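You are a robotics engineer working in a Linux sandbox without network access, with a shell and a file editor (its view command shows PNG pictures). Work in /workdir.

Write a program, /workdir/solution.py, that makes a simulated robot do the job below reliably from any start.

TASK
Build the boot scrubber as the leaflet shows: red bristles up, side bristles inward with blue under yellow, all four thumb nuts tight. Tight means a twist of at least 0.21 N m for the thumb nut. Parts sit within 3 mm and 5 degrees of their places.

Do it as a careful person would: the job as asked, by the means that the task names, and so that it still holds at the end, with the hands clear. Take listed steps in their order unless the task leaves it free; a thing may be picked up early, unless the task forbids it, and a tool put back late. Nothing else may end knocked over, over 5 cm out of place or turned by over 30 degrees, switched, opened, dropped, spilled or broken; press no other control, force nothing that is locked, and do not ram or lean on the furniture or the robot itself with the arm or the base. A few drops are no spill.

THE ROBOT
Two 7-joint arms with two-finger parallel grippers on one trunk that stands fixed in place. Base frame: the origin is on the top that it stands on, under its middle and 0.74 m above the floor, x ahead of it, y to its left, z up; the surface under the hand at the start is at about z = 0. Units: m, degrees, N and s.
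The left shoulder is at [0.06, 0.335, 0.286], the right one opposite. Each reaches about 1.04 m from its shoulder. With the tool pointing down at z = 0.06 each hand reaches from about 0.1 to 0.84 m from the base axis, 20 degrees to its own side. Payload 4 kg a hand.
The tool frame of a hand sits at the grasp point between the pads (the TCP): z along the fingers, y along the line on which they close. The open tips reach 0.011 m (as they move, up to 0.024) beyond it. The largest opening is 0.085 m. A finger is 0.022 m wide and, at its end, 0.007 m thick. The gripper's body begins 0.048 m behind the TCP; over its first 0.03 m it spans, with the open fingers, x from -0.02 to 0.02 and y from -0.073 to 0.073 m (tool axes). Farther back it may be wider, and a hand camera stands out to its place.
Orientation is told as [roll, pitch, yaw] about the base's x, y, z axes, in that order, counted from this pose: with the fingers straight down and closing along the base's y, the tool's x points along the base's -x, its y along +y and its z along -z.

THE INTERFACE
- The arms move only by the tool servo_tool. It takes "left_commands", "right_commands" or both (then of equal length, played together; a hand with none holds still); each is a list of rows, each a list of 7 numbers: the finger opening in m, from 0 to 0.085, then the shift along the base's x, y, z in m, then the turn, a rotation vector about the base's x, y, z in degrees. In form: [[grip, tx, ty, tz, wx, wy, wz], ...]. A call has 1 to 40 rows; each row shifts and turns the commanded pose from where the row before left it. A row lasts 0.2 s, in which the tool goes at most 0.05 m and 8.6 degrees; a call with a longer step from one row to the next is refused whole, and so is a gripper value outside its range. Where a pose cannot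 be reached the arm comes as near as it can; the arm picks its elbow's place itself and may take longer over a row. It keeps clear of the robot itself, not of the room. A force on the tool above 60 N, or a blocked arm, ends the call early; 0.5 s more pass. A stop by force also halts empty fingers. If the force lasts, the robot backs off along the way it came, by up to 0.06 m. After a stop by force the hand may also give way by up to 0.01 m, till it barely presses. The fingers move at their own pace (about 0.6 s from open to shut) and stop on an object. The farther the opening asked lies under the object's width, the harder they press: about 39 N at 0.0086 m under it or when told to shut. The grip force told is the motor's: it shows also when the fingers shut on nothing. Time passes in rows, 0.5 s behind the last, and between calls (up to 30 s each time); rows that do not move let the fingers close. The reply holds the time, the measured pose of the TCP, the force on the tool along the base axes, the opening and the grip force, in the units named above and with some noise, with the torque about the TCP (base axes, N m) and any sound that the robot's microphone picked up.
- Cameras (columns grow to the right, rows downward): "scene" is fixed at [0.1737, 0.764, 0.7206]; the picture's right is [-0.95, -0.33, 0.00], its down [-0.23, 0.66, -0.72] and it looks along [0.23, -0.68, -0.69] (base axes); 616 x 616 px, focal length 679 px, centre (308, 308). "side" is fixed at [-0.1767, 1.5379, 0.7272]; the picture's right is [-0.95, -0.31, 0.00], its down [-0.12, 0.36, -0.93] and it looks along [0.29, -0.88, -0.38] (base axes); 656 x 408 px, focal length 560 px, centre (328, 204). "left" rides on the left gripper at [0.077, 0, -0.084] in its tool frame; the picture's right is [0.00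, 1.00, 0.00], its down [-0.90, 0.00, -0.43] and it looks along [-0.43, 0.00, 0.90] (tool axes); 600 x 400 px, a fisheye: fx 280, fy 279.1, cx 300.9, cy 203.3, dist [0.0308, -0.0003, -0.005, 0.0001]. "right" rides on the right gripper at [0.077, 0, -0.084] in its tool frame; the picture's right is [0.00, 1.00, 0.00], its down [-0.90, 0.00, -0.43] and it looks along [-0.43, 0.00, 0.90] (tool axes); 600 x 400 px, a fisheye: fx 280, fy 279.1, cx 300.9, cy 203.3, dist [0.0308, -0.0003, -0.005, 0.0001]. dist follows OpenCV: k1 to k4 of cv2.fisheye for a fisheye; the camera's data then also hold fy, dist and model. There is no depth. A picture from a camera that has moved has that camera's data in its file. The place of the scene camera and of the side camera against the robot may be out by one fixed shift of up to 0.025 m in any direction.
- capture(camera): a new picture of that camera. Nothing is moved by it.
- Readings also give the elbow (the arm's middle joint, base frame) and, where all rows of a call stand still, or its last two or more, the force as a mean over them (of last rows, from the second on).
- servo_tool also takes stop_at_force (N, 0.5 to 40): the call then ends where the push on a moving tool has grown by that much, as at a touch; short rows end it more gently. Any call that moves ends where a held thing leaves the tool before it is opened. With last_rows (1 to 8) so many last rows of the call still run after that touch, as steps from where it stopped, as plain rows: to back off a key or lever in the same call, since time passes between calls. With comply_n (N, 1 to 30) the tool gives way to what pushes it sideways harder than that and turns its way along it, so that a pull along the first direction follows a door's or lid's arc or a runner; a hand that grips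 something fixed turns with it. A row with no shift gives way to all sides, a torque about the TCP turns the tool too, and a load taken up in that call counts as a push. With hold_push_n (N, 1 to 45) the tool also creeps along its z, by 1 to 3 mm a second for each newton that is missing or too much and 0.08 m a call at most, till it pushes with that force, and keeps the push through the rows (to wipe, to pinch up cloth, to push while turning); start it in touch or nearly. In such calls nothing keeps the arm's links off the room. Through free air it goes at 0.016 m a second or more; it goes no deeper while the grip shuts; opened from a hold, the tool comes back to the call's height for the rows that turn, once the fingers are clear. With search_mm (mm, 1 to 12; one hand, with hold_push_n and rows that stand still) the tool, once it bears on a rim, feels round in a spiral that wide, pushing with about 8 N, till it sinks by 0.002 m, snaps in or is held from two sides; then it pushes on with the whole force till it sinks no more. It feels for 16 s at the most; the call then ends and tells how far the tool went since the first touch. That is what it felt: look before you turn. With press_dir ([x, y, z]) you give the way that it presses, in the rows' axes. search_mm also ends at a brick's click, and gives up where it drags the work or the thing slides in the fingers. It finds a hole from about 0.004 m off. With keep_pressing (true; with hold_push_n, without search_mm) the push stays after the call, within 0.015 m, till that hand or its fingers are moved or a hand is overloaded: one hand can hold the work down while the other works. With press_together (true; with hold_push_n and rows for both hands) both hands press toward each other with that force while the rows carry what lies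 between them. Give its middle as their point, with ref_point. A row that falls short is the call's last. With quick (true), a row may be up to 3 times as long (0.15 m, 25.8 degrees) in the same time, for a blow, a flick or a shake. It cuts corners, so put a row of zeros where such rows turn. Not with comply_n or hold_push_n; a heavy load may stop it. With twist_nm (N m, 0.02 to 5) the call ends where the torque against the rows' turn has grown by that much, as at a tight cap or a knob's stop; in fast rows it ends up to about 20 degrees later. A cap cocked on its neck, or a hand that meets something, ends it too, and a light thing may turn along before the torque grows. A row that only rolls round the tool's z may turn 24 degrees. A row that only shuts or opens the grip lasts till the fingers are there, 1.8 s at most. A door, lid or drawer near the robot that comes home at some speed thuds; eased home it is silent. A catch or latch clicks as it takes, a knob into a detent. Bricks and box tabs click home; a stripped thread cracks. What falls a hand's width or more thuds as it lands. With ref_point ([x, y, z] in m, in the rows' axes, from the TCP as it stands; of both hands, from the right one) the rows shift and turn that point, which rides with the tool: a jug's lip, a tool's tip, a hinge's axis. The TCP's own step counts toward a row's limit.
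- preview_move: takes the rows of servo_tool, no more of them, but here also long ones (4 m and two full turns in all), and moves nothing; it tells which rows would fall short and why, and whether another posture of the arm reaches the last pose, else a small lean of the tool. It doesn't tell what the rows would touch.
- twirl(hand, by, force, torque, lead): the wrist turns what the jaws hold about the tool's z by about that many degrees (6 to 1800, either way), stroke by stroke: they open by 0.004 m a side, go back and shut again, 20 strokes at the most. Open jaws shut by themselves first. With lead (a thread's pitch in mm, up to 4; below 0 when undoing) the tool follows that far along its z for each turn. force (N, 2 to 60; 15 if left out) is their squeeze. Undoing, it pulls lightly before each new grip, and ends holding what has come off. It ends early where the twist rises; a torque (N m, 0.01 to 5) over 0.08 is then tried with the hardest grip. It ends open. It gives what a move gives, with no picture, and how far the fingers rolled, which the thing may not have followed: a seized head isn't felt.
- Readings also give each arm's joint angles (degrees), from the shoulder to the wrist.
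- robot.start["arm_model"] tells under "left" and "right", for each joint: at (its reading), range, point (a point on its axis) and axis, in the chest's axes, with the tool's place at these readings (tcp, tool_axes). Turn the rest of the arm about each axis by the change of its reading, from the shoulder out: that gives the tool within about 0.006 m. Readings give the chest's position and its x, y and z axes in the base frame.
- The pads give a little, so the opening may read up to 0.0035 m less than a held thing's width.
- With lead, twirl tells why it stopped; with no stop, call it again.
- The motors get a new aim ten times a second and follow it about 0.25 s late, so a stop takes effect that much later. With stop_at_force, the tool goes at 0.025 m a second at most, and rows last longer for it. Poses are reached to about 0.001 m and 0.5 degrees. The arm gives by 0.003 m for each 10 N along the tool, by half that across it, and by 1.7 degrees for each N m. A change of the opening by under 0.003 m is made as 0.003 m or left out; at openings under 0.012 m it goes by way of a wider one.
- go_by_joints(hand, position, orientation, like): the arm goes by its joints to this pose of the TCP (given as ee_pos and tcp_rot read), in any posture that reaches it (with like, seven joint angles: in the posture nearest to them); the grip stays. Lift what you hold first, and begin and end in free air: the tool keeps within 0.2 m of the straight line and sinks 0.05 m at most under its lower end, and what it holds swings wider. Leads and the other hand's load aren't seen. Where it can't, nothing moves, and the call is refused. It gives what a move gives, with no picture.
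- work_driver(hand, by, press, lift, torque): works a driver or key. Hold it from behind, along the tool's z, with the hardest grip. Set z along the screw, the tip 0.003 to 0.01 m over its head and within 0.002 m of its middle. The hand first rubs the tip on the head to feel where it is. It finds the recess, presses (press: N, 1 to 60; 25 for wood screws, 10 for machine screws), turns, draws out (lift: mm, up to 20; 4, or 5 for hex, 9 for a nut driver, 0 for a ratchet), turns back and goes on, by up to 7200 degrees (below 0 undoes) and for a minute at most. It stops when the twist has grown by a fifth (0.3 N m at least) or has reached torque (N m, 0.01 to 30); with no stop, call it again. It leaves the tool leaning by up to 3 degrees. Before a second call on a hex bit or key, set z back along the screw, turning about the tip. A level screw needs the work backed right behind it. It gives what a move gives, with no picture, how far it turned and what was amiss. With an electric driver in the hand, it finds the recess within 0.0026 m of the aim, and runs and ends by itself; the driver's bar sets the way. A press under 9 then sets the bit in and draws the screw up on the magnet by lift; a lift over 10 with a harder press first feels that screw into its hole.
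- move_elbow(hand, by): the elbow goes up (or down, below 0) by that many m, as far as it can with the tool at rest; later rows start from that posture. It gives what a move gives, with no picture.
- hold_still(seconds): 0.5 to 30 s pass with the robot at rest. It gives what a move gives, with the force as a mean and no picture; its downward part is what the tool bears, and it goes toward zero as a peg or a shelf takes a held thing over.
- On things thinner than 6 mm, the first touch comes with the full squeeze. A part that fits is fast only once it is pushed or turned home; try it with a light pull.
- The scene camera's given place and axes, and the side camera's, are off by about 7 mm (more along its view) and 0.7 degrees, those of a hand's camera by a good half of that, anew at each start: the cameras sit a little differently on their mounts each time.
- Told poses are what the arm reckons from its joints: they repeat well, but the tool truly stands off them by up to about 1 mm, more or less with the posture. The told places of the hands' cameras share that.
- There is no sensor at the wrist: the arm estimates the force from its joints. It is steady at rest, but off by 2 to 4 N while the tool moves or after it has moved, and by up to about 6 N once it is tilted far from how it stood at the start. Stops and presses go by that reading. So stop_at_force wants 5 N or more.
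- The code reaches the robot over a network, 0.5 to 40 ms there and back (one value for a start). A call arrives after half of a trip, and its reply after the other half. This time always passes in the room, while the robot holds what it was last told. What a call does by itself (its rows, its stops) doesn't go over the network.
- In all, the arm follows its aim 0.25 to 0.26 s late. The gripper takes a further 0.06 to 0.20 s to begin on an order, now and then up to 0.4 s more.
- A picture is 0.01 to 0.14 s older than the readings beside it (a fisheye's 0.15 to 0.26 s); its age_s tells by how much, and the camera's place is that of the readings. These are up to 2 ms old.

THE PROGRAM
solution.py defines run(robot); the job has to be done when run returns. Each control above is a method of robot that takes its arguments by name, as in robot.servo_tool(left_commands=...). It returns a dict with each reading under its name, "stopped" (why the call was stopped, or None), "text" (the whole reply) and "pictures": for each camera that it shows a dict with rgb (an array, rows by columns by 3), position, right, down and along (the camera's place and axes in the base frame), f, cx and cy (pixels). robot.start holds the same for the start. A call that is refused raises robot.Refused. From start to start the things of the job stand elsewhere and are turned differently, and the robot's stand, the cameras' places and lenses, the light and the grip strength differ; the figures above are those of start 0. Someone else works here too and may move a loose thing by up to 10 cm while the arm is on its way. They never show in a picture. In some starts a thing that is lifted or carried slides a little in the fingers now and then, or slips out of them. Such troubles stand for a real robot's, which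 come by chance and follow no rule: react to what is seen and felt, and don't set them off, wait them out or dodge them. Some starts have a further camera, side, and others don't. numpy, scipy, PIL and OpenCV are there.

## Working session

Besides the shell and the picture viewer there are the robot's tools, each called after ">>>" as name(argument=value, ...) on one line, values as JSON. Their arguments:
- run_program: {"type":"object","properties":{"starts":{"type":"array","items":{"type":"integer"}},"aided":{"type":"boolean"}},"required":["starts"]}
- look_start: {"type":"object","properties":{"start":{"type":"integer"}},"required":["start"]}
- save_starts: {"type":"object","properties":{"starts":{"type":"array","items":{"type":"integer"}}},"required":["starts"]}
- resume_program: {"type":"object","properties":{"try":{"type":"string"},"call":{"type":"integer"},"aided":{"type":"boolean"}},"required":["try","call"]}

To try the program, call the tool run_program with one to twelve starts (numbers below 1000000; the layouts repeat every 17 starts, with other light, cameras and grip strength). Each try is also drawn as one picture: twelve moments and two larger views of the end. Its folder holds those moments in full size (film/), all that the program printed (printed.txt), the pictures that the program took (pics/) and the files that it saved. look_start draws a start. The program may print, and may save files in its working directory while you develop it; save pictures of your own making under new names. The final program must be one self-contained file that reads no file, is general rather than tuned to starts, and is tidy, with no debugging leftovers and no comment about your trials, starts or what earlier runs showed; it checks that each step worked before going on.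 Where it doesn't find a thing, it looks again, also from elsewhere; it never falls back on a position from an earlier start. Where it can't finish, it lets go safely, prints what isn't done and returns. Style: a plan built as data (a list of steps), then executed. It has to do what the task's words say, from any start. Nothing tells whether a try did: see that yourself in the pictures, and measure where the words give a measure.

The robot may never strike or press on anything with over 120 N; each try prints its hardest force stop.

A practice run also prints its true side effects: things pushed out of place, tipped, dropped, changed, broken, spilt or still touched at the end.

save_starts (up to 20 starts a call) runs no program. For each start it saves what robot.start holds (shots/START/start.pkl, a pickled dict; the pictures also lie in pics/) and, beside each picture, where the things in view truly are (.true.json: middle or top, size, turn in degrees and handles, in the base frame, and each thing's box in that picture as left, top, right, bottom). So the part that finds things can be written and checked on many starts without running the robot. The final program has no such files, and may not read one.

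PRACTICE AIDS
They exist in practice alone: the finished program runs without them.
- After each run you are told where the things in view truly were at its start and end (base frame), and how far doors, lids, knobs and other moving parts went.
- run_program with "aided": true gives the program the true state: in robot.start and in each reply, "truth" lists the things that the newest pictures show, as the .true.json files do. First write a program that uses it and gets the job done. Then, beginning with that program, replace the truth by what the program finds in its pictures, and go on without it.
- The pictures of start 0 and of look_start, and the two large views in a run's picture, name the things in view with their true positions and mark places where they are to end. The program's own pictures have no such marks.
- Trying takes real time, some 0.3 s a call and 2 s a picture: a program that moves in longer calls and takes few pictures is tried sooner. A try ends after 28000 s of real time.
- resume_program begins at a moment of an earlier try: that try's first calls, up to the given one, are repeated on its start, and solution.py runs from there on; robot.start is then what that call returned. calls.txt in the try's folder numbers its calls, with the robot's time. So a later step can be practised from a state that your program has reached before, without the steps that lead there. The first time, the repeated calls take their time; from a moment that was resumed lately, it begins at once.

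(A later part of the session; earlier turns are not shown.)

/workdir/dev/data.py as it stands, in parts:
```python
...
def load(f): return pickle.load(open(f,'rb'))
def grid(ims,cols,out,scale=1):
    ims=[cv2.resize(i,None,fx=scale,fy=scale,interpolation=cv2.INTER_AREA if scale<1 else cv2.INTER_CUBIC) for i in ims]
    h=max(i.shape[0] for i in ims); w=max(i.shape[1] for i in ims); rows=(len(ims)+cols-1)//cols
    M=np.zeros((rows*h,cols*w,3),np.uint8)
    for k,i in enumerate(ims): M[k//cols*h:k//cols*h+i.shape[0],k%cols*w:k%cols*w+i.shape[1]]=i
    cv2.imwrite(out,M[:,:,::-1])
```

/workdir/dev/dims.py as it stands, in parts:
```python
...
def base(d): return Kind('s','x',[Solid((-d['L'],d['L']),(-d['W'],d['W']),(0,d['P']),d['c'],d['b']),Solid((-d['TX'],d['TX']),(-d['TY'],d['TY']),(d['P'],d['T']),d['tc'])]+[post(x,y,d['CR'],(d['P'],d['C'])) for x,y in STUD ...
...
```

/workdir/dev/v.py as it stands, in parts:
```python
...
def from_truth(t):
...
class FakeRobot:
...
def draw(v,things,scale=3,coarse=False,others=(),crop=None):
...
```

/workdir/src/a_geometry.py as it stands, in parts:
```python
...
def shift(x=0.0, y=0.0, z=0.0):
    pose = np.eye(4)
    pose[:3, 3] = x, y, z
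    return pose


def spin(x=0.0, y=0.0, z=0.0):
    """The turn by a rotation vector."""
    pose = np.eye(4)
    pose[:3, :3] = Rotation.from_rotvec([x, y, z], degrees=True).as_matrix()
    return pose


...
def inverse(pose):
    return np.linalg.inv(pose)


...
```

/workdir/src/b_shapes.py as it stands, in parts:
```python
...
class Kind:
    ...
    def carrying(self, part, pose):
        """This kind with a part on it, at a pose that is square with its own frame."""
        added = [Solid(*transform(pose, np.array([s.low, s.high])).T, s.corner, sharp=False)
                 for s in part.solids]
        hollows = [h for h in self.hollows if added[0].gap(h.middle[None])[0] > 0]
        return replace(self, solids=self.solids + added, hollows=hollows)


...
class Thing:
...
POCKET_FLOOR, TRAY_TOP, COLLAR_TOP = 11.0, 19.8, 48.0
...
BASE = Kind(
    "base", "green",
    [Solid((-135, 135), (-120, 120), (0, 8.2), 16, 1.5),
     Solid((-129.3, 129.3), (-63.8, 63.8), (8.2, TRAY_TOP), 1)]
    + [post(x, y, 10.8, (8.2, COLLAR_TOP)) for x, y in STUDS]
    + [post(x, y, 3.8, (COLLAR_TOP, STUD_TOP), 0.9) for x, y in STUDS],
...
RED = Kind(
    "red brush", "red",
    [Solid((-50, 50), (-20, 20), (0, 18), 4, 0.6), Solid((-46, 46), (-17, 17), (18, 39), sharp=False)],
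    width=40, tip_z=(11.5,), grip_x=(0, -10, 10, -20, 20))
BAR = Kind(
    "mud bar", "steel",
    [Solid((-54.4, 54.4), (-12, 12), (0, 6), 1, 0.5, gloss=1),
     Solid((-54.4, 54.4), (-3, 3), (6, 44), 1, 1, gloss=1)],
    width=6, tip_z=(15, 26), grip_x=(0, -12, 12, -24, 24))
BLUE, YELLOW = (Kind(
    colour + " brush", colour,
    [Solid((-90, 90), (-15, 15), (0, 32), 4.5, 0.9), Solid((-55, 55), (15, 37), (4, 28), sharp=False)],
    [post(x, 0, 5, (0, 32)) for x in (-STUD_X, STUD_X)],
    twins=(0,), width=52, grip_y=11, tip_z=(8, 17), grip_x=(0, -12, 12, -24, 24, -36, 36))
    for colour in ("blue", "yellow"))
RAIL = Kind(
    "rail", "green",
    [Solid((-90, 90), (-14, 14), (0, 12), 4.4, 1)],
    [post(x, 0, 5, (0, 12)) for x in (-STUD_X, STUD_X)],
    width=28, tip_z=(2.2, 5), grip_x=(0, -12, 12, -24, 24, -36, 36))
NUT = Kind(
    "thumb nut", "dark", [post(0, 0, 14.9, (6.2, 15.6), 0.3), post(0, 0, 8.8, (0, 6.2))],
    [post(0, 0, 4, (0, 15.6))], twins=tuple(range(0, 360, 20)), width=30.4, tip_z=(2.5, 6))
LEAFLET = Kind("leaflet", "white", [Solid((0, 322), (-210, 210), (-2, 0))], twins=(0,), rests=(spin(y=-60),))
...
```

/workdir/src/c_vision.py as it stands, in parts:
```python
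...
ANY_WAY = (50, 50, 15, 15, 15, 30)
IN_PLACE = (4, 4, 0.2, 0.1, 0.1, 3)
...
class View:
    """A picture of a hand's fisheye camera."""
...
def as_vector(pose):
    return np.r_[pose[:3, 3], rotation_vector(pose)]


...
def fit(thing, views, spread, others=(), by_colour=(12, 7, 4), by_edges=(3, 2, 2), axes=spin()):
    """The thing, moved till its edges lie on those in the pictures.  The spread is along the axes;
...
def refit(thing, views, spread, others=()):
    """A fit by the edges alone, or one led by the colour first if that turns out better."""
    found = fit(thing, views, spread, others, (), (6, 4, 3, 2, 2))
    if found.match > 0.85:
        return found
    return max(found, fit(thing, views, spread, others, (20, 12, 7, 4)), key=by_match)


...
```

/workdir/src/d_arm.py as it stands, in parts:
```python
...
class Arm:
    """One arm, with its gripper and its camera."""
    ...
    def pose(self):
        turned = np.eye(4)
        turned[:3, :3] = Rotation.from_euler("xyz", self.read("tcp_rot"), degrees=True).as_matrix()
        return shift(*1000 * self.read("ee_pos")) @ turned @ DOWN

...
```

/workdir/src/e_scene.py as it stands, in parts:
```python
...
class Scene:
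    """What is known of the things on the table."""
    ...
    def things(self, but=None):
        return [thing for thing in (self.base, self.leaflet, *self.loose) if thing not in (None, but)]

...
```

View /workdir/start0/pics/000_scene.png

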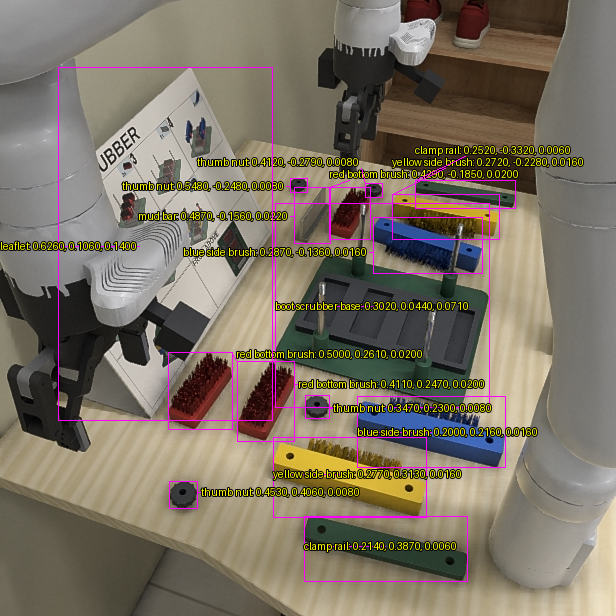

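```bash
cd /workdir && cat > dev/w.py <<'EOF'
from dev.v import *
NAMES={k.name:k for k in (BASE,RED,BAR,BLUE,YELLOW,RAIL,NUT,LEAFLET)}
def lv(run,n):
    d=pickle.load(open(f'runs/{run}/v{n:03d}.pkl','rb'))
    a=Arm(FakeRobot(d['reading']),d['hand']); a.mount=d['mount']
    p=dict(d['picture']); p['rgb']=cv2.imdecode(d['png'],1)
    v=View(p,a); v.n=n; v.d=d; v.truth=[from_truth(t) for t in d['truth'] if t['name'] in KINDS]
    sc=Scene(); mk=lambda t: None if t is None else Thing(NAMES[t[0]],t[1])
    sc.base=mk(d['base']); sc.leaflet=mk(d['leaflet']); sc.loose=[mk(t) for t in d['loose']]
    for name,slot in d['joined']:
        sc.unfitted[NAMES[name]]-=1
        if sc.base: sc.base.kind=sc.base.kind.carrying(NAMES[name],slot)
    a.load=mk(d['load']); v.scene=sc
    return v
EOF
cat > dev/s1.py <<'EOF'
from dev.w import *
ims=[]
for n in (15,16,17,18,19,20,21,22):
    v=lv('012_start17',n); ims.append(v.lens['rgb'])
grid(ims,2,'dev/a.png')
EOF
python3 -m dev.s1; cat runs/012_start21/log.txt | cut -c1-220 | sed -n 14,60p
```

```text
[134 45 t81.5]   move left [ 375. -160.    0.] yaw 90 grasp [10.  0. 34.] lean 0/0 op 64 goal [396.  60.  10.] eff 0.3 0.5 room 8.9 4.3
[156 45 t117.0]     refit red brush v15 m 0.96 sup 1/1 d 1.1 err [-0.6  0.3 -0.4] tilt 0
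[161 45 t121.5]     refit red brush v16 m 1.00 sup 1/1 d 0.4 err [-0.3  0.1 -0.4] tilt 0
[174 45 t131.4]     inhand v17 m 0.88 [ 0.   0.2 -0. ] [ 0.3 -0.1 -0.2] err [0.3 0.  0.2] tilt 0
[180 45 t135.2]     inhand v18 m 0.97 [-0.   0.9 -0. ] [ 0.2  0.  -0. ] err [ 0.2 -0.1  0.2] tilt 0
[185 45 t140.0]     feel hit [ 0.4 -0.3  5.6] F [-1.8 -2.7 -0.1] w 40.0  
[201 45 t153.8]     elbow left
[205 48 t155.7]   recognise red brush  v19-21 []
[213 55 t155.7]   recognise red brush T v19-21 ['[395.  45.  39.] y94 l4 m0.61']
fit red brush 1, bristles up: the red brush isn't seated
[234 56 t177.5]     refit red brush v24 m 0.60 sup 2/3 d 22.6 err [-1.7 -0.9  8. ] tilt 0
[238 60 t177.5]   move left [397.  56.  20.] yaw 94 grasp [ 3.  0. 36.] lean 8/8 op 64 goal [397.  59.  10.] eff 2.0 1.3 room 5.0 4.7
[245 60 t185.3]     refit red brush v25 m 0.87 sup 1/1 d 0.3 err [-1.9 -1.   8. ] tilt 0
[252 60 t189.7]     refit red brush v26 m 0.75 sup 1/1 d 1.1 err [-3.  -0.7  8. ] tilt 0
[268 60 t198.3]     inhand v27 m 0.83 [0.  0.1 0.1] [-1.   0.1  7.1] err [-1.7 -0.8  1.3] tilt 8
[275 60 t201.9]     inhand v28 m 0.92 [ 0.  -0.3  0. ] [1.5 0.1 7. ] err [-1.5 -3.5 -5.9] tilt 8
[280 60 t205.5]     inhand v29 m 0.92 [ 0.  -0.8 -0. ] [ 1. -0.  4.] err [-1.4 -4.8 -9.7] tilt 8
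[285 61 t208.1]     inhand v30 m 0.88 [ 0.  -0.4 -0.1] [0.9 0.1 3.8] err [ -1.4  -6.4 -12.7] tilt 7
fit red brush 1, bristles up: the red brush isn't seated
[333 65 t240.4]   move left [396.  59.   7.] yaw 95 grasp [20.  0. 34.] lean 0/0 op 64 goal [397.  59.  10.] eff 0.5 0.5 room 4.6 4.6
[341 65 t247.0]     refit red brush v37 m 0.97 sup 1/1 d 1.5 err [-0.4 -8.3 -8.5] tilt 6
[347 66 t251.4]     refit red brush v38 m 0.88 sup 1/1 d 0.8 err [ 0.3 -8.5 -8.5] tilt 6
[359 66 t259.2]     inhand v39 m 0.54 [-0.  -0.2 -0. ] [-1.7 -0.2 -0.1] err [ 0.5 -6.8 -7.9] tilt 6
[365 66 t263.0]     inhand v40 m 0.54 [-0.   0.3  0. ] [-0.4  0.2  3.2] err [  0.5  -6.4 -10.2] tilt 5
[373 66 t266.6]     inhand v41 m 0.71 [ 0.  -0.4 -0.1] [ 1.9 -0.   7.2] err [  0.4  -8.4 -17.6] tilt 6
[380 66 t270.2]     inhand v42 m 0.87 [ 0.  -0.7 -0. ] [0.9 0.  7.4] err [  1.1  -9.8 -25.1] tilt 5
fit red brush 1, bristles up: the red brush isn't seated
[432 70 t301.9]   recognise red brush  v46-48 []
[439 77 t301.9]   recognise red brush T v46-48 ['[396.  70.  23.] y95 l15 m0.75']
[441 79 t301.9]   move left [396.  70.  23.] yaw 95 grasp [13.  0. 36.] lean 8/8 op 64 goal [397.  59.  10.] eff 2.1 1.3 room 11.7 4.7
[456 79 t316.8]     refit red brush v49 m 0.85 sup 1/1 d 2.7 err [1.9 1.  6.5] tilt 6
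[462 79 t321.3]     refit red brush v50 m 0.91 sup 1/1 d 1.1 err [3.  0.7 6.5] tilt 6
fit red brush 1, bristles up: the red brush didn't come along
[493 82 t342.1]   recognise red brush  v51-53 []
[499 88 t342.1]   recognise red brush T v51-53 ['[393.  71.  28.] y96 l23 m0.63']
[500 89 t342.1]   move left [393.  71.  28.] yaw 96 grasp [ 0.  0. 34.] lean 0/0 op 64 goal [397.  59.  10.] eff 2.9 0.5 room 10.0 3.2
[516 90 t358.7]     refit red brush v54 m 0.60 sup 1/1 d 2.3 err [ 4.1 -0.3 11.4] tilt 6
[523 90 t363.1]     refit red brush v55 m 0.71 sup 1/1 d 1.4 err [ 5.   0.3 11.4] tilt 6
fit red brush 1, bristles up: the left arm didn't get to its goal (stopped in row 6 (left hand): the held thing left the tool; the commanded pose is now the measured one)
[555 92 t385.9]   recognise red brush  v56-58 []
[560 98 t385.9]   recognise red brush T v56-58 ['[395.  71.  22.] y95 l14 m0.75']
[562 100 t385.9]   move right [395.  71.  22.] yaw 95 grasp [10.  0. 34.] lean 0/0 op 64 goal [397.  59.  10.] eff 1.9 0.5 room 10.2 4.3
[579 100 t404.8]     refit red brush v59 m 0.75 sup 1/1 d 2.4 err [1.8 1.7 6.3] tilt 6
[584 100 t409.2]     refit red brush v60 m 0.75 sup 1/1 d 3.4 err [5.1 1.2 6.3] tilt 6
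[595 100 t417.9]     inhand v61 m 0.75 [-0.  -0.1 -0.1] [-1.9 -0.3  3.9] err [ 0.4 -1.1  5.3] tilt 12
[601 100 t421.5]     inhand v62 m 0.79 [ 0.  -0.3 -0. ] [-0.2 -0.1  0.5] err [ 0.1 -1.   5.1] tilt 12
[605 100 t425.6]     feel hit [ 0.3 -0.1 17.3] F [-2.3 -0.8 -0.1] w 39.3  
```

View /workdir/dev/a.png

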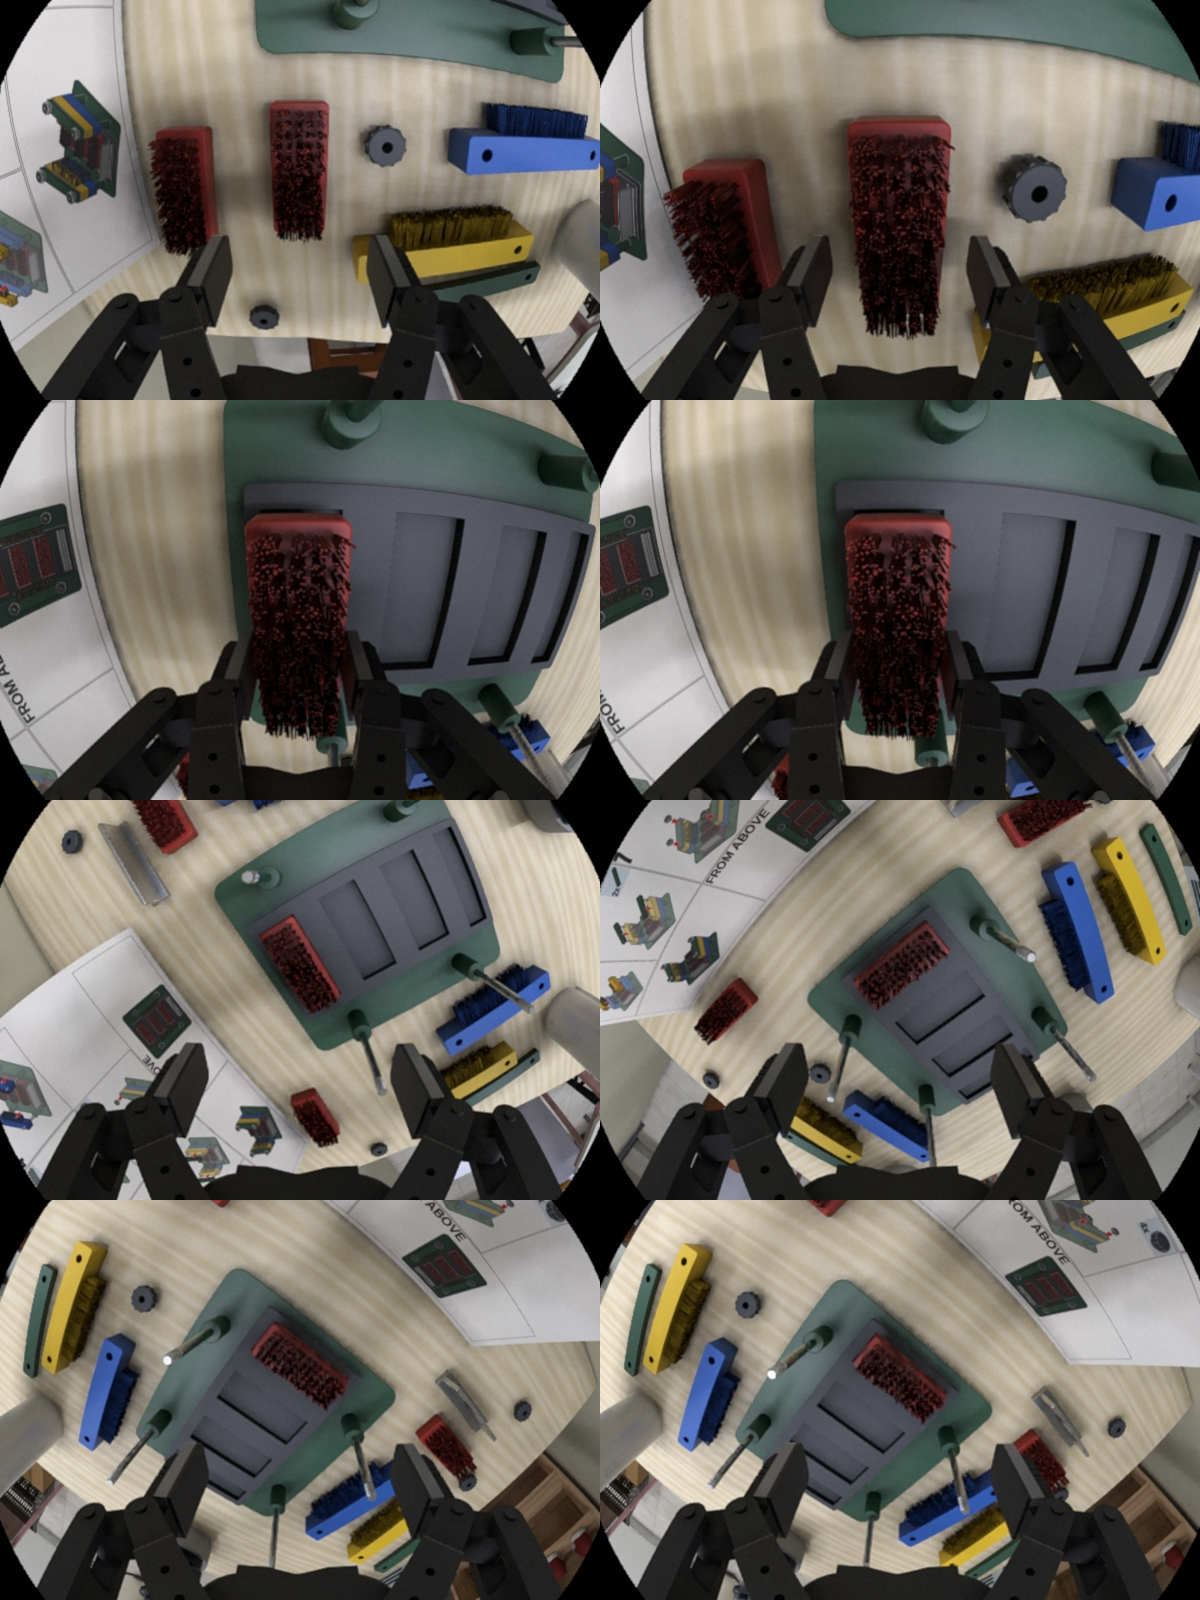

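```bash
cd /workdir && cat > dev/s1.py <<'EOF'
from dev.w import *
ims=[]
for run in ('012_start17','012_start21'):
    V=[lv(run,n) for n in (19,20,21)]
    for v in V: v.arm=V[0].arm
    sc=V[0].scene
    slot=shift(93,0,POCKET_FLOOR)@spin(z=90)
    b=refit(sc.base,V,IN_PLACE,sc.things(but=sc.base)); print('base',b.match,as_vector(inverse(sc.base.pose)@b.pose))
    t=Thing(RED,b.pose@slot)
    others=[b]
    for name,f in (('fix',fit(t,V,(.01,)*6,others,(),(2,))),('tight',fit(t,V,(1,1,4,1,1,1),others,(),(3,2,2))),('any',fit(t,V,ANY_WAY,others,(),(6,4,3,2,2))),('col',fit(t,V,ANY_WAY,others,(20,12,7,4))),('colonly',fit(t,V,ANY_WAY,others,(12,7,4,3,3),()))):
        print(run,name,'%.2f'%f.match,f.support,as_vector(inverse(t.pose)@f.pose))
    ims+=[draw(v,[t],4,others=others,crop=(110,110)) for v in V]
    ims+=[draw(v,[t],4,True,others=others,crop=(110,110)) for v in V]
grid(ims,3,'dev/a.png')
EOF
python3 -m dev.s1
```

```text
base 0.8408577878103838 [ 0.09  0.02  0.2   0.01 -0.02 -0.02]
012_start17 fix 0.71 2 [ 0.  0.  0. -0.  0. -0.]
012_start17 tight 0.83 3 [ 0.04  0.27  3.64 -0.12 -0.26  0.07]
012_start17 any 0.90 3 [-0.54 -1.83  2.39 -6.48  0.99  0.29]
012_start17 col 0.84 3 [ 0.74 -0.58  3.97 -2.54 -2.36 -0.07]
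012_start17 colonly 0.73 3 [  0.54  -2.01 -10.51  -2.45  -3.02  -0.13]
base 0.8135313531353136 [ 0.29 -0.87  0.19  0.07 -0.04 -0.01]
012_start21 fix 0.63 2 [ 0. -0.  0.  0.  0.  0.]
012_start21 tight 0.73 2 [ 0.22  0.07  3.7  -0.29  0.42  0.27]
012_start21 any 0.85 3 [ 0.26  0.16 -4.    2.39 -4.32  0.98]
012_start21 col 0.90 3 [-1.3   0.87 -5.46  4.8   0.7   0.51]
012_start21 colonly 0.73 3 [ -0.35  -3.78 -10.77  -4.79  -2.04   0.54]
```

View /workdir/dev/a.png

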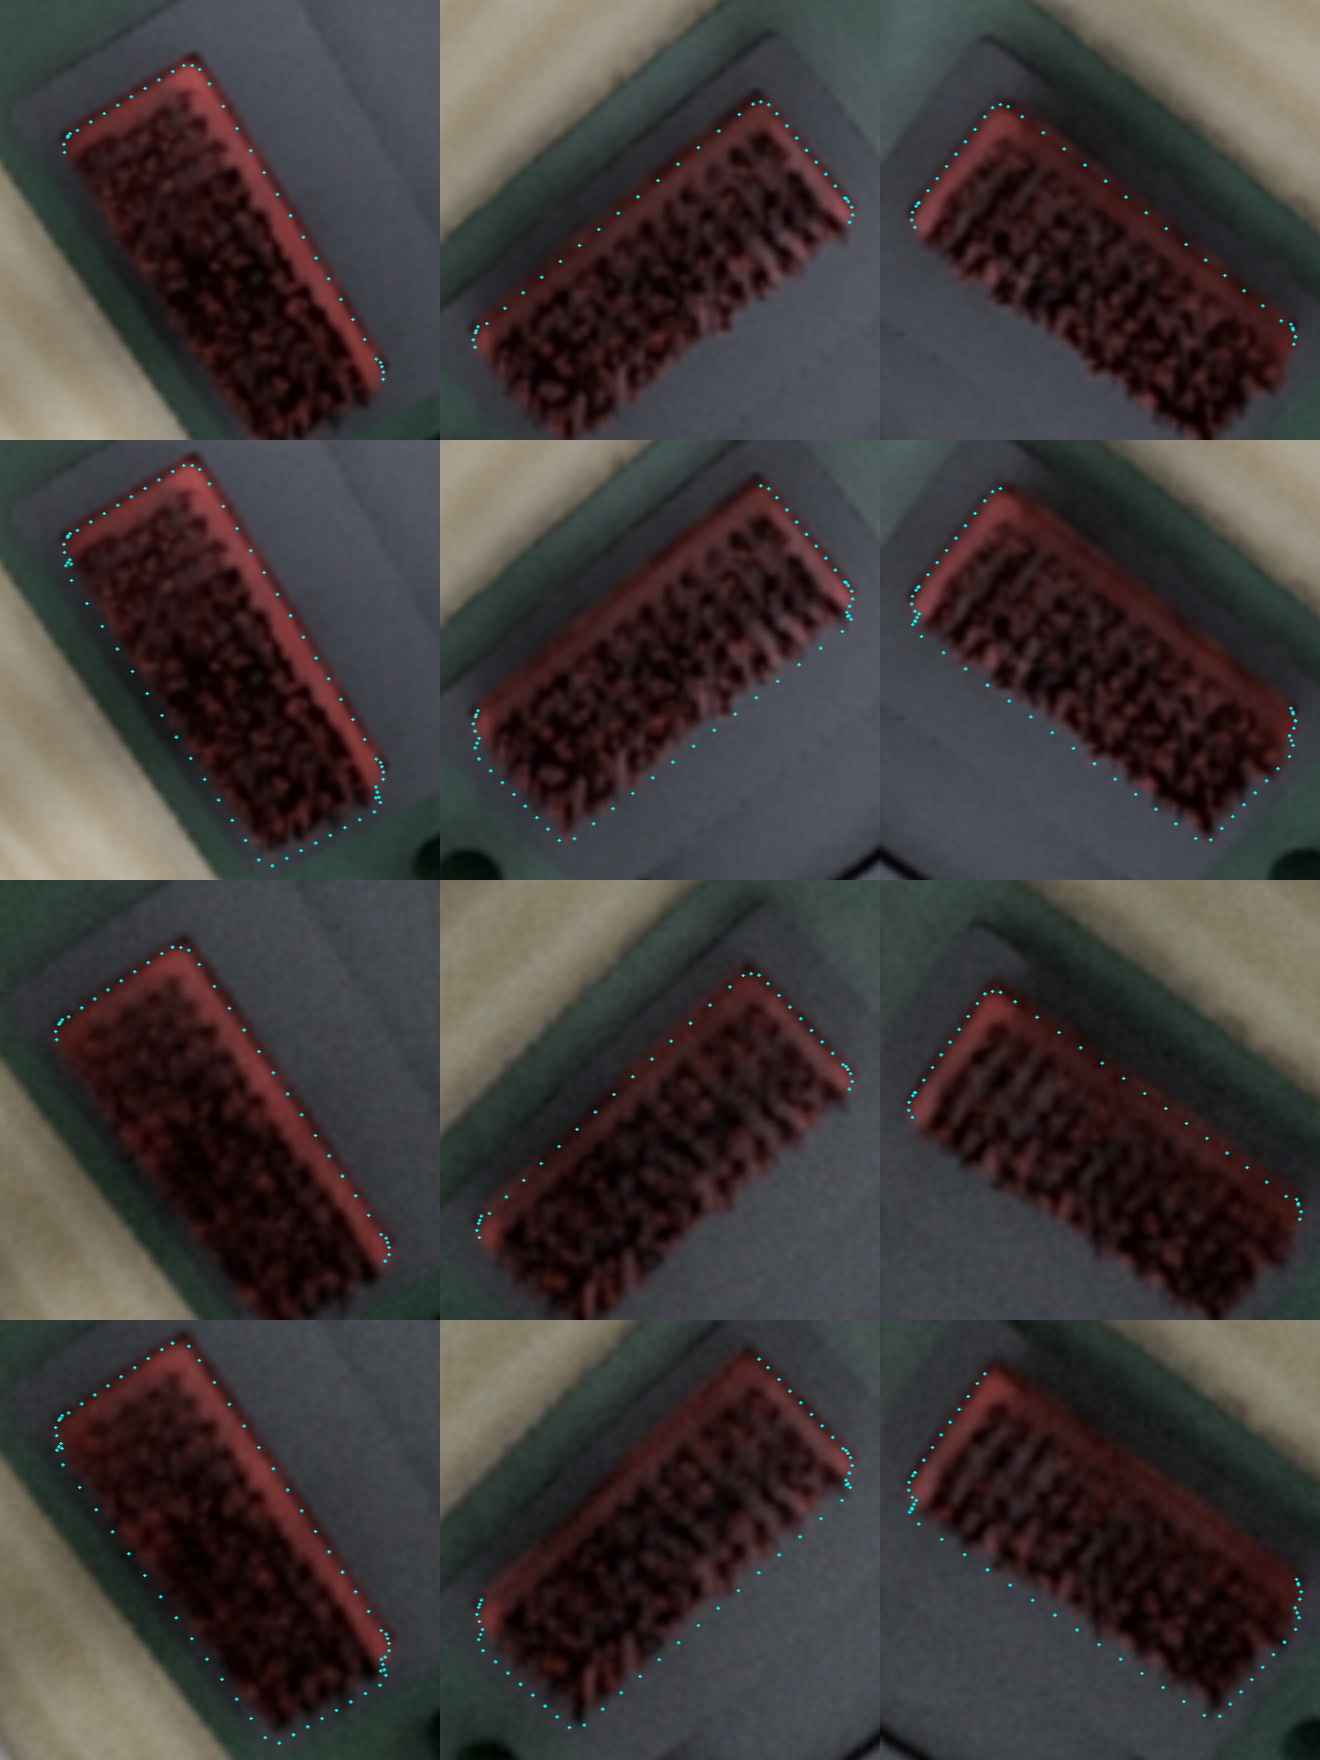

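```bash
cd /workdir && cat src/g_gather.py | head -135; cat dev/gsum.py; ls runs/010_start4 | head -30
```

```text
# ---- data gathering with the truth (development only)
import sys, pickle, time
class View:
    def __init__(s, picture, arm): s.picture = picture
KINDS = {'red bottom brush': RED, 'mud bar': BAR, 'blue side brush': BLUE, 'yellow side brush': YELLOW, 'clamp rail': RAIL, 'thumb nut': NUT, 'boot scrubber base': BASE, 'leaflet': LEAFLET}
def from_truth(t):
    k = KINDS[t['name']]; c = np.array(t['centre'])*1000
    P = shift(c[0], c[1], t['foot_top_z'][0]*1000) @ spin(z=t['yaw'])
    if k in (BLUE, YELLOW): P = P @ spin(z=-90) @ shift(y=-12)
    if k in (RAIL, BASE): P = P @ spin(z=90)
    if k is LEAFLET: P = P @ spin(z=90) @ shift(x=-82) @ LEAFLET_SLOPE
    th = Thing(k, P); th.t = t
    return th
def grips(kind):
    for x, flip, tilt in itertools.product(kind.grip_x, (0, 180), (0, -8, 8, -15, 15, -22, 22)):
        tip = shift(x, kind.grip_y, kind.tip_z + 11*abs(np.sin(np.radians(tilt))))
        yield abs(x)/12 + abs(tilt)/5, tip @ spin(z=flip) @ spin(y=tilt) @ DOWN @ shift(z=-tip_reach(kind.width))
def run(robot):
    sys.stdout = open('log.txt', 'w', buffering=1)
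    t0 = time.time()
    R, L = Arm(robot, 'right'), Arm(robot, 'left')
    W = {'things': [from_truth(t) for t in robot.start['truth']], 'n': 0}
    def update(tr):
        new = [from_truth(t) for t in tr]
        for k in KINDS.values():
            ns = [t for t in new if t.kind is k]; old = [t for t in W['things'] if t.kind is k]
            total = {RED: 3, BAR: 1, NUT: 4, BASE: 1, LEAFLET: 1}.get(k, 2)
            for n in sorted(ns, key=lambda n: min([distance(o.pose, n.pose) for o in old] + [999])):
                o = min(old, key=lambda o: distance(o.pose, n.pose)) if old else None
                if o is not None and (distance(o.pose, n.pose) < 30 or len([t for t in W['things'] if t.kind is k]) >= total):
                    if distance(o.pose, n.pose) > 4 and o is not W.get('held'): print('   MOVED', k.name, o.t['centre'], o.t['yaw'], '->', n.t['centre'], n.t['yaw'], n.t['tilt'])
                    o.pose, o.t = n.pose, n.t; old.remove(o)
                else: W['things'].append(n)
    def snap(arm, tag):
        arm.play(arm.still(1)); o = robot.capture(camera=arm.name); update(o['truth'])
        pickle.dump(dict(picture=o['pictures'][arm.name], truth=o['truth'], reading={k: v for k, v in arm.reading.items() if k not in ('pictures', 'truth', 'text')}, hand=arm.name, tag=tag), open(f"p{W['n']:03d}_{tag}.pkl", 'wb')); W['n'] += 1
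    def state(arm, tag):
        update(arm.reading.get('truth', []))
        h = W.get('held'); s = ''
        if h is not None:
            rel = inverse(arm.pose) @ np.r_[np.array(h.t['centre'])*1000, 1]; s = f"in hand {np.round(rel[:3],1)} dyaw {wrap(h.t['yaw']-yaw_of(arm.pose)):.0f} tilt {h.t['tilt']} z {h.t['foot_top_z']}"
        print(f"  {tag:7s} {int(time.time()-t0)} t={arm.reading['t']} {np.round(arm.pose[:3,3],1)} yaw {yaw_of(arm.pose):.0f} j7 {arm.read('joint angles')[6]:.0f} sw {arm.swing(arm.pose):.0f} el {arm.read('elbow')[2]} w {arm.width:.1f} F {arm.read('ft_force')} {s} {arm.reading['stopped'] or ''}")
    def travel(arm, goal, z=200):
        a = at_height(arm.pose, max(arm.pose[2, 3], z)); b = at_height(goal, max(goal[2, 3], z))
        arm.move([a] + arm.sweep(a, b) + [goal], rest=1)
    def park(arm):
        travel(arm, shift(300, 520*arm.side, 280) @ spin(z=180) @ DOWN)
    base = [t for t in W['things'] if t.kind is BASE]
    if not base:
        update(robot.capture(camera='scene')['truth']); base = [t for t in W['things'] if t.kind is BASE]
    base = base[0]
    def camera_pose(x, y, z, yaw, pitch=0):
        return shift(x, y, z) @ spin(z=yaw) @ spin(y=pitch) @ DOWN @ shift(-77, 0, 84)
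    for arm in (R, L):
        snap(arm, 'start')
        bx, by = base.pose[:2, 3]; s = arm.side
        for yaw, back, pitch in ((0, 20, 15), (90*s, 90, 0), (180, 90, 0), (-90*s, 90, 0)):
            try: travel(arm, camera_pose(bx - back*np.cos(np.radians(yaw)), by - back*np.sin(np.radians(yaw)), 300, yaw, pitch))
            except Trouble as e: print(e)
            state(arm, 'base'); snap(arm, 'base')
        for x, yaw in ((450, 90*s), (260, 90*s)):
            try: travel(arm, camera_pose(x, by + s*230, 300, yaw, 5))
            except Trouble as e: print(e)
            state(arm, 'side'); snap(arm, 'side')
        park(arm)
    plan = [(RED, shift(x, 0, POCKET_FLOOR) @ spin(z=90), TRAY_TOP) for x in BRUSH_POCKETS[::-1]] + [(BAR, shift(BAR_POCKET, 0, POCKET_FLOOR) @ spin(z=90), TRAY_TOP)]
    for k, z in ((BLUE, 48), (YELLOW, 80), (RAIL, 112)): plan += [(k, shift(0, -STUD_Y, z), STUD_TOP), (k, shift(0, STUD_Y, z) @ spin(z=180), STUD_TOP)]
    plan += [(NUT, shift(x, y, THREAD_START), STUD_TOP) for x, y in STUDS]
    done = []; last = None
    for kind, slot, entry in plan:
        for attempt in range(3):
            goal = base.pose @ slot
            cands = [t for t in W['things'] if t.kind is kind and t not in done]
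            if not cands: print('NONE', kind.name); break
            part = min(cands, key=lambda t: distance(t.pose, goal))
            print(kind.name, attempt, part.t['centre'], part.t['yaw'], part.t['tilt'], part.t['foot_top_z'])
            if 12 < part.t['tilt'] < 168: print('TUMBLED'); done.append(part); break
            if part.t['tilt'] > 90 and kind in (BLUE, YELLOW): print('   flipped')
            try:
                def choose(arm):
                    cloud = np.vstack([t.surface for t in W['things'] if t is not part] + [Thing(COLUMN, shift(60, y)).surface for y in (-335, 335)])
                    near = lambda P: cloud[np.linalg.norm(cloud[:, :2] - P[:2, 3], axis=1) < 190]
                    c1, c2 = near(part.pose), near(goal); out = []
                    for pen, G in grips(kind):
                        picks = []; places = []
                        for tw in (kind.twins if kind is NUT else (0,)):
                            P = part.pose @ spin(z=tw) @ G
                            for op in (kind.width + 24, kind.width + 16, kind.width + 10):
                                c = hand_clearance(P, op, c1); picks.append((10*arm.strain(P) + max(0, 12 - c)**2/8 + (kind.width + 24 - op)/5 + abs(arm.swing(P) - 180)/100, c, op, P))
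                        for tw in kind.twins:
                            P = goal @ spin(z=tw) @ G; c = hand_clearance(P, kind.width + 10, c2); places.append((10*arm.strain(P) + max(0, 12 - c)**2/8 + abs(arm.swing(P) - 180)/100, c, tw, P))
                        a = min(picks, key=lambda x: x[0]); b = min(places, key=lambda x: x[0]); out.append((pen + a[0] + b[0], pen, a, b, G))
                        if kind is NUT: break
                    o = min(out, key=lambda x: x[0]); print(f'   cost {o[0]:.1f} pen {o[1]:.1f} pick {o[2][0]:.1f} clr {o[2][1]:.1f} op {o[2][2]} place {o[3][0]:.1f} clr {o[3][1]:.1f}')
                    return o
                arm = R if part.pose[1, 3] < base.pose[1, 3] else L; o = choose(arm)
                if o[0] > 12 and kind not in (RED, BAR):
                    other = L if arm is R else R; o2 = choose(other)
                    if o2[0] + 3 < o[0]: arm, o = other, o2
                if last is not None and last is not arm: park(last)
                last = arm
                _, _, (_, _, op, P), (_, _, tw, Q), G = o; p0 = part.pose
                arm.grip = op; travel(arm, shift(z=85) @ P); state(arm, 'hover'); snap(arm, 'hover_' + kind.colour)
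                if distance(p0, part.pose) > 3: raise Trouble('moved')
                arm.move([shift(z=45) @ P]); hit = arm.feel(P); arm.play(arm.still(1)); state(arm, 'down'); snap(arm, 'down_' + kind.colour)
                if hit or distance(p0, part.pose) > 3: raise Trouble('moved/hit')
                arm.set_grip(0); W['held'] = part; state(arm, 'closed')
                arm.move([shift(z=30) @ arm.pose]); state(arm, 'lift')
                arm.move([at_height(arm.pose, 200)]); state(arm, 'high')
                goal = base.pose @ slot; Q = goal @ spin(z=tw) @ G
                pre = shift(z=entry + 8 - slot[2, 3]) @ Q
                travel(arm, shift(z=12) @ pre); state(arm, 'carried'); arm.move([pre], rest=1)
                snap(arm, 'held_' + kind.colour); state(arm, 'pre')
                c = np.array(part.t['centre'])*1000; want = transform(goal, np.array([0, kind.grip_y, 0.]))
                d = want - c; d[2] = entry + 8 - part.t['foot_top_z'][0]*1000; print('   off', np.round(d, 1))
                if np.linalg.norm(d) > 1.3:
                    pre = shift(*d) @ arm.pose; arm.move([pre], rest=1); snap(arm, 'held_' + kind.colour); state(arm, 'pre')
                Q = shift(z=slot[2, 3] - entry - 8) @ pre
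                hit = arm.feel(shift(z=-4) @ Q); state(arm, 'in'); print('   above seat', round(arm.pose[2, 3] - Q[2, 3], 1))
                snap(arm, 'seat_' + kind.colour)
                arm.set_grip(kind.width + 10); W['held'] = None
                arm.move([shift(z=60) @ arm.pose], rest=1); snap(arm, 'after_' + kind.colour); print('   ends', part.t['centre'], part.t['yaw'], part.t['tilt'], part.t['foot_top_z'])
                done.append(part); break
            except Trouble as e:
                print('   TROUBLE', e); state(arm, 'trouble')
                try:
                    arm.play(arm.still(5)); snap(arm, 'trouble_' + kind.colour); state(arm, 'trouble'); W['held'] = None
                    arm.set_grip(min(85, arm.width + 20)); arm.move([at_height(arm.pose, 220)], rest=1); snap(arm, 'trouble_' + kind.colour); update(robot.capture(camera='scene')['truth'])
                except Trouble as e: print('   TROUBLE2', e)
    for arm in (R, L): park(arm)
import sys,re
for d in sys.argv[1:]:
    print('==',d)
    cur=None; out=''
    for l in open(d+'/log.txt'):
        if not l.startswith(' '):
            if out: print(out)
            out=l.strip()[:48]+' |'
        m=re.match(r'\s+(closed|lift|high|carried|pre|in|trouble)\s.*in hand \[(.*?)\] dyaw (\S+) tilt (\S+)',l)
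        if m:
            v=[float(x) for x in m[2].split()]; t=int(m[4])
            if m[1]=='closed': v0,t0=v,t
            elif max(abs(a-b) for a,b in zip(v,v0))>1.9 or abs(t-t0)>2:
                out+=f" {m[1]}:{[round(a-b,1) for a,b in zip(v,v0)]} t{t}"; v0,t0=v,t
        if 'cost' in l and float(l.split()[1])>12: out+=' '+l.strip()
        if 'TROUBLE' in l: out+=' '+l.strip()[:7]+l.strip()[42:100]
        if 'MOVED' in l: out+=' '+l.strip()
        if 'above seat' in l and abs(float(l.split()[-1]))>2: out+=' '+l.strip()
    print(out)
calls.txt
film
film.png
log.txt
p000_start.pkl
p001_base.pkl
p002_base.pkl
p003_base.pkl
p004_base.pkl
p005_side.pkl
p006_side.pkl
p007_start.pkl
p008_base.pkl
p009_base.pkl
p010_base.pkl
p011_base.pkl
p012_side.pkl
p013_side.pkl
p014_hover_red.pkl
p015_down_red.pkl
p016_held_red.pkl
p017_held_red.pkl
p018_seat_red.pkl
p019_after_red.pkl
p020_hover_red.pkl
p021_down_red.pkl
p022_held_red.pkl
p023_seat_red.pkl
p024_after_red.pkl
p025_hover_red.pkl
```

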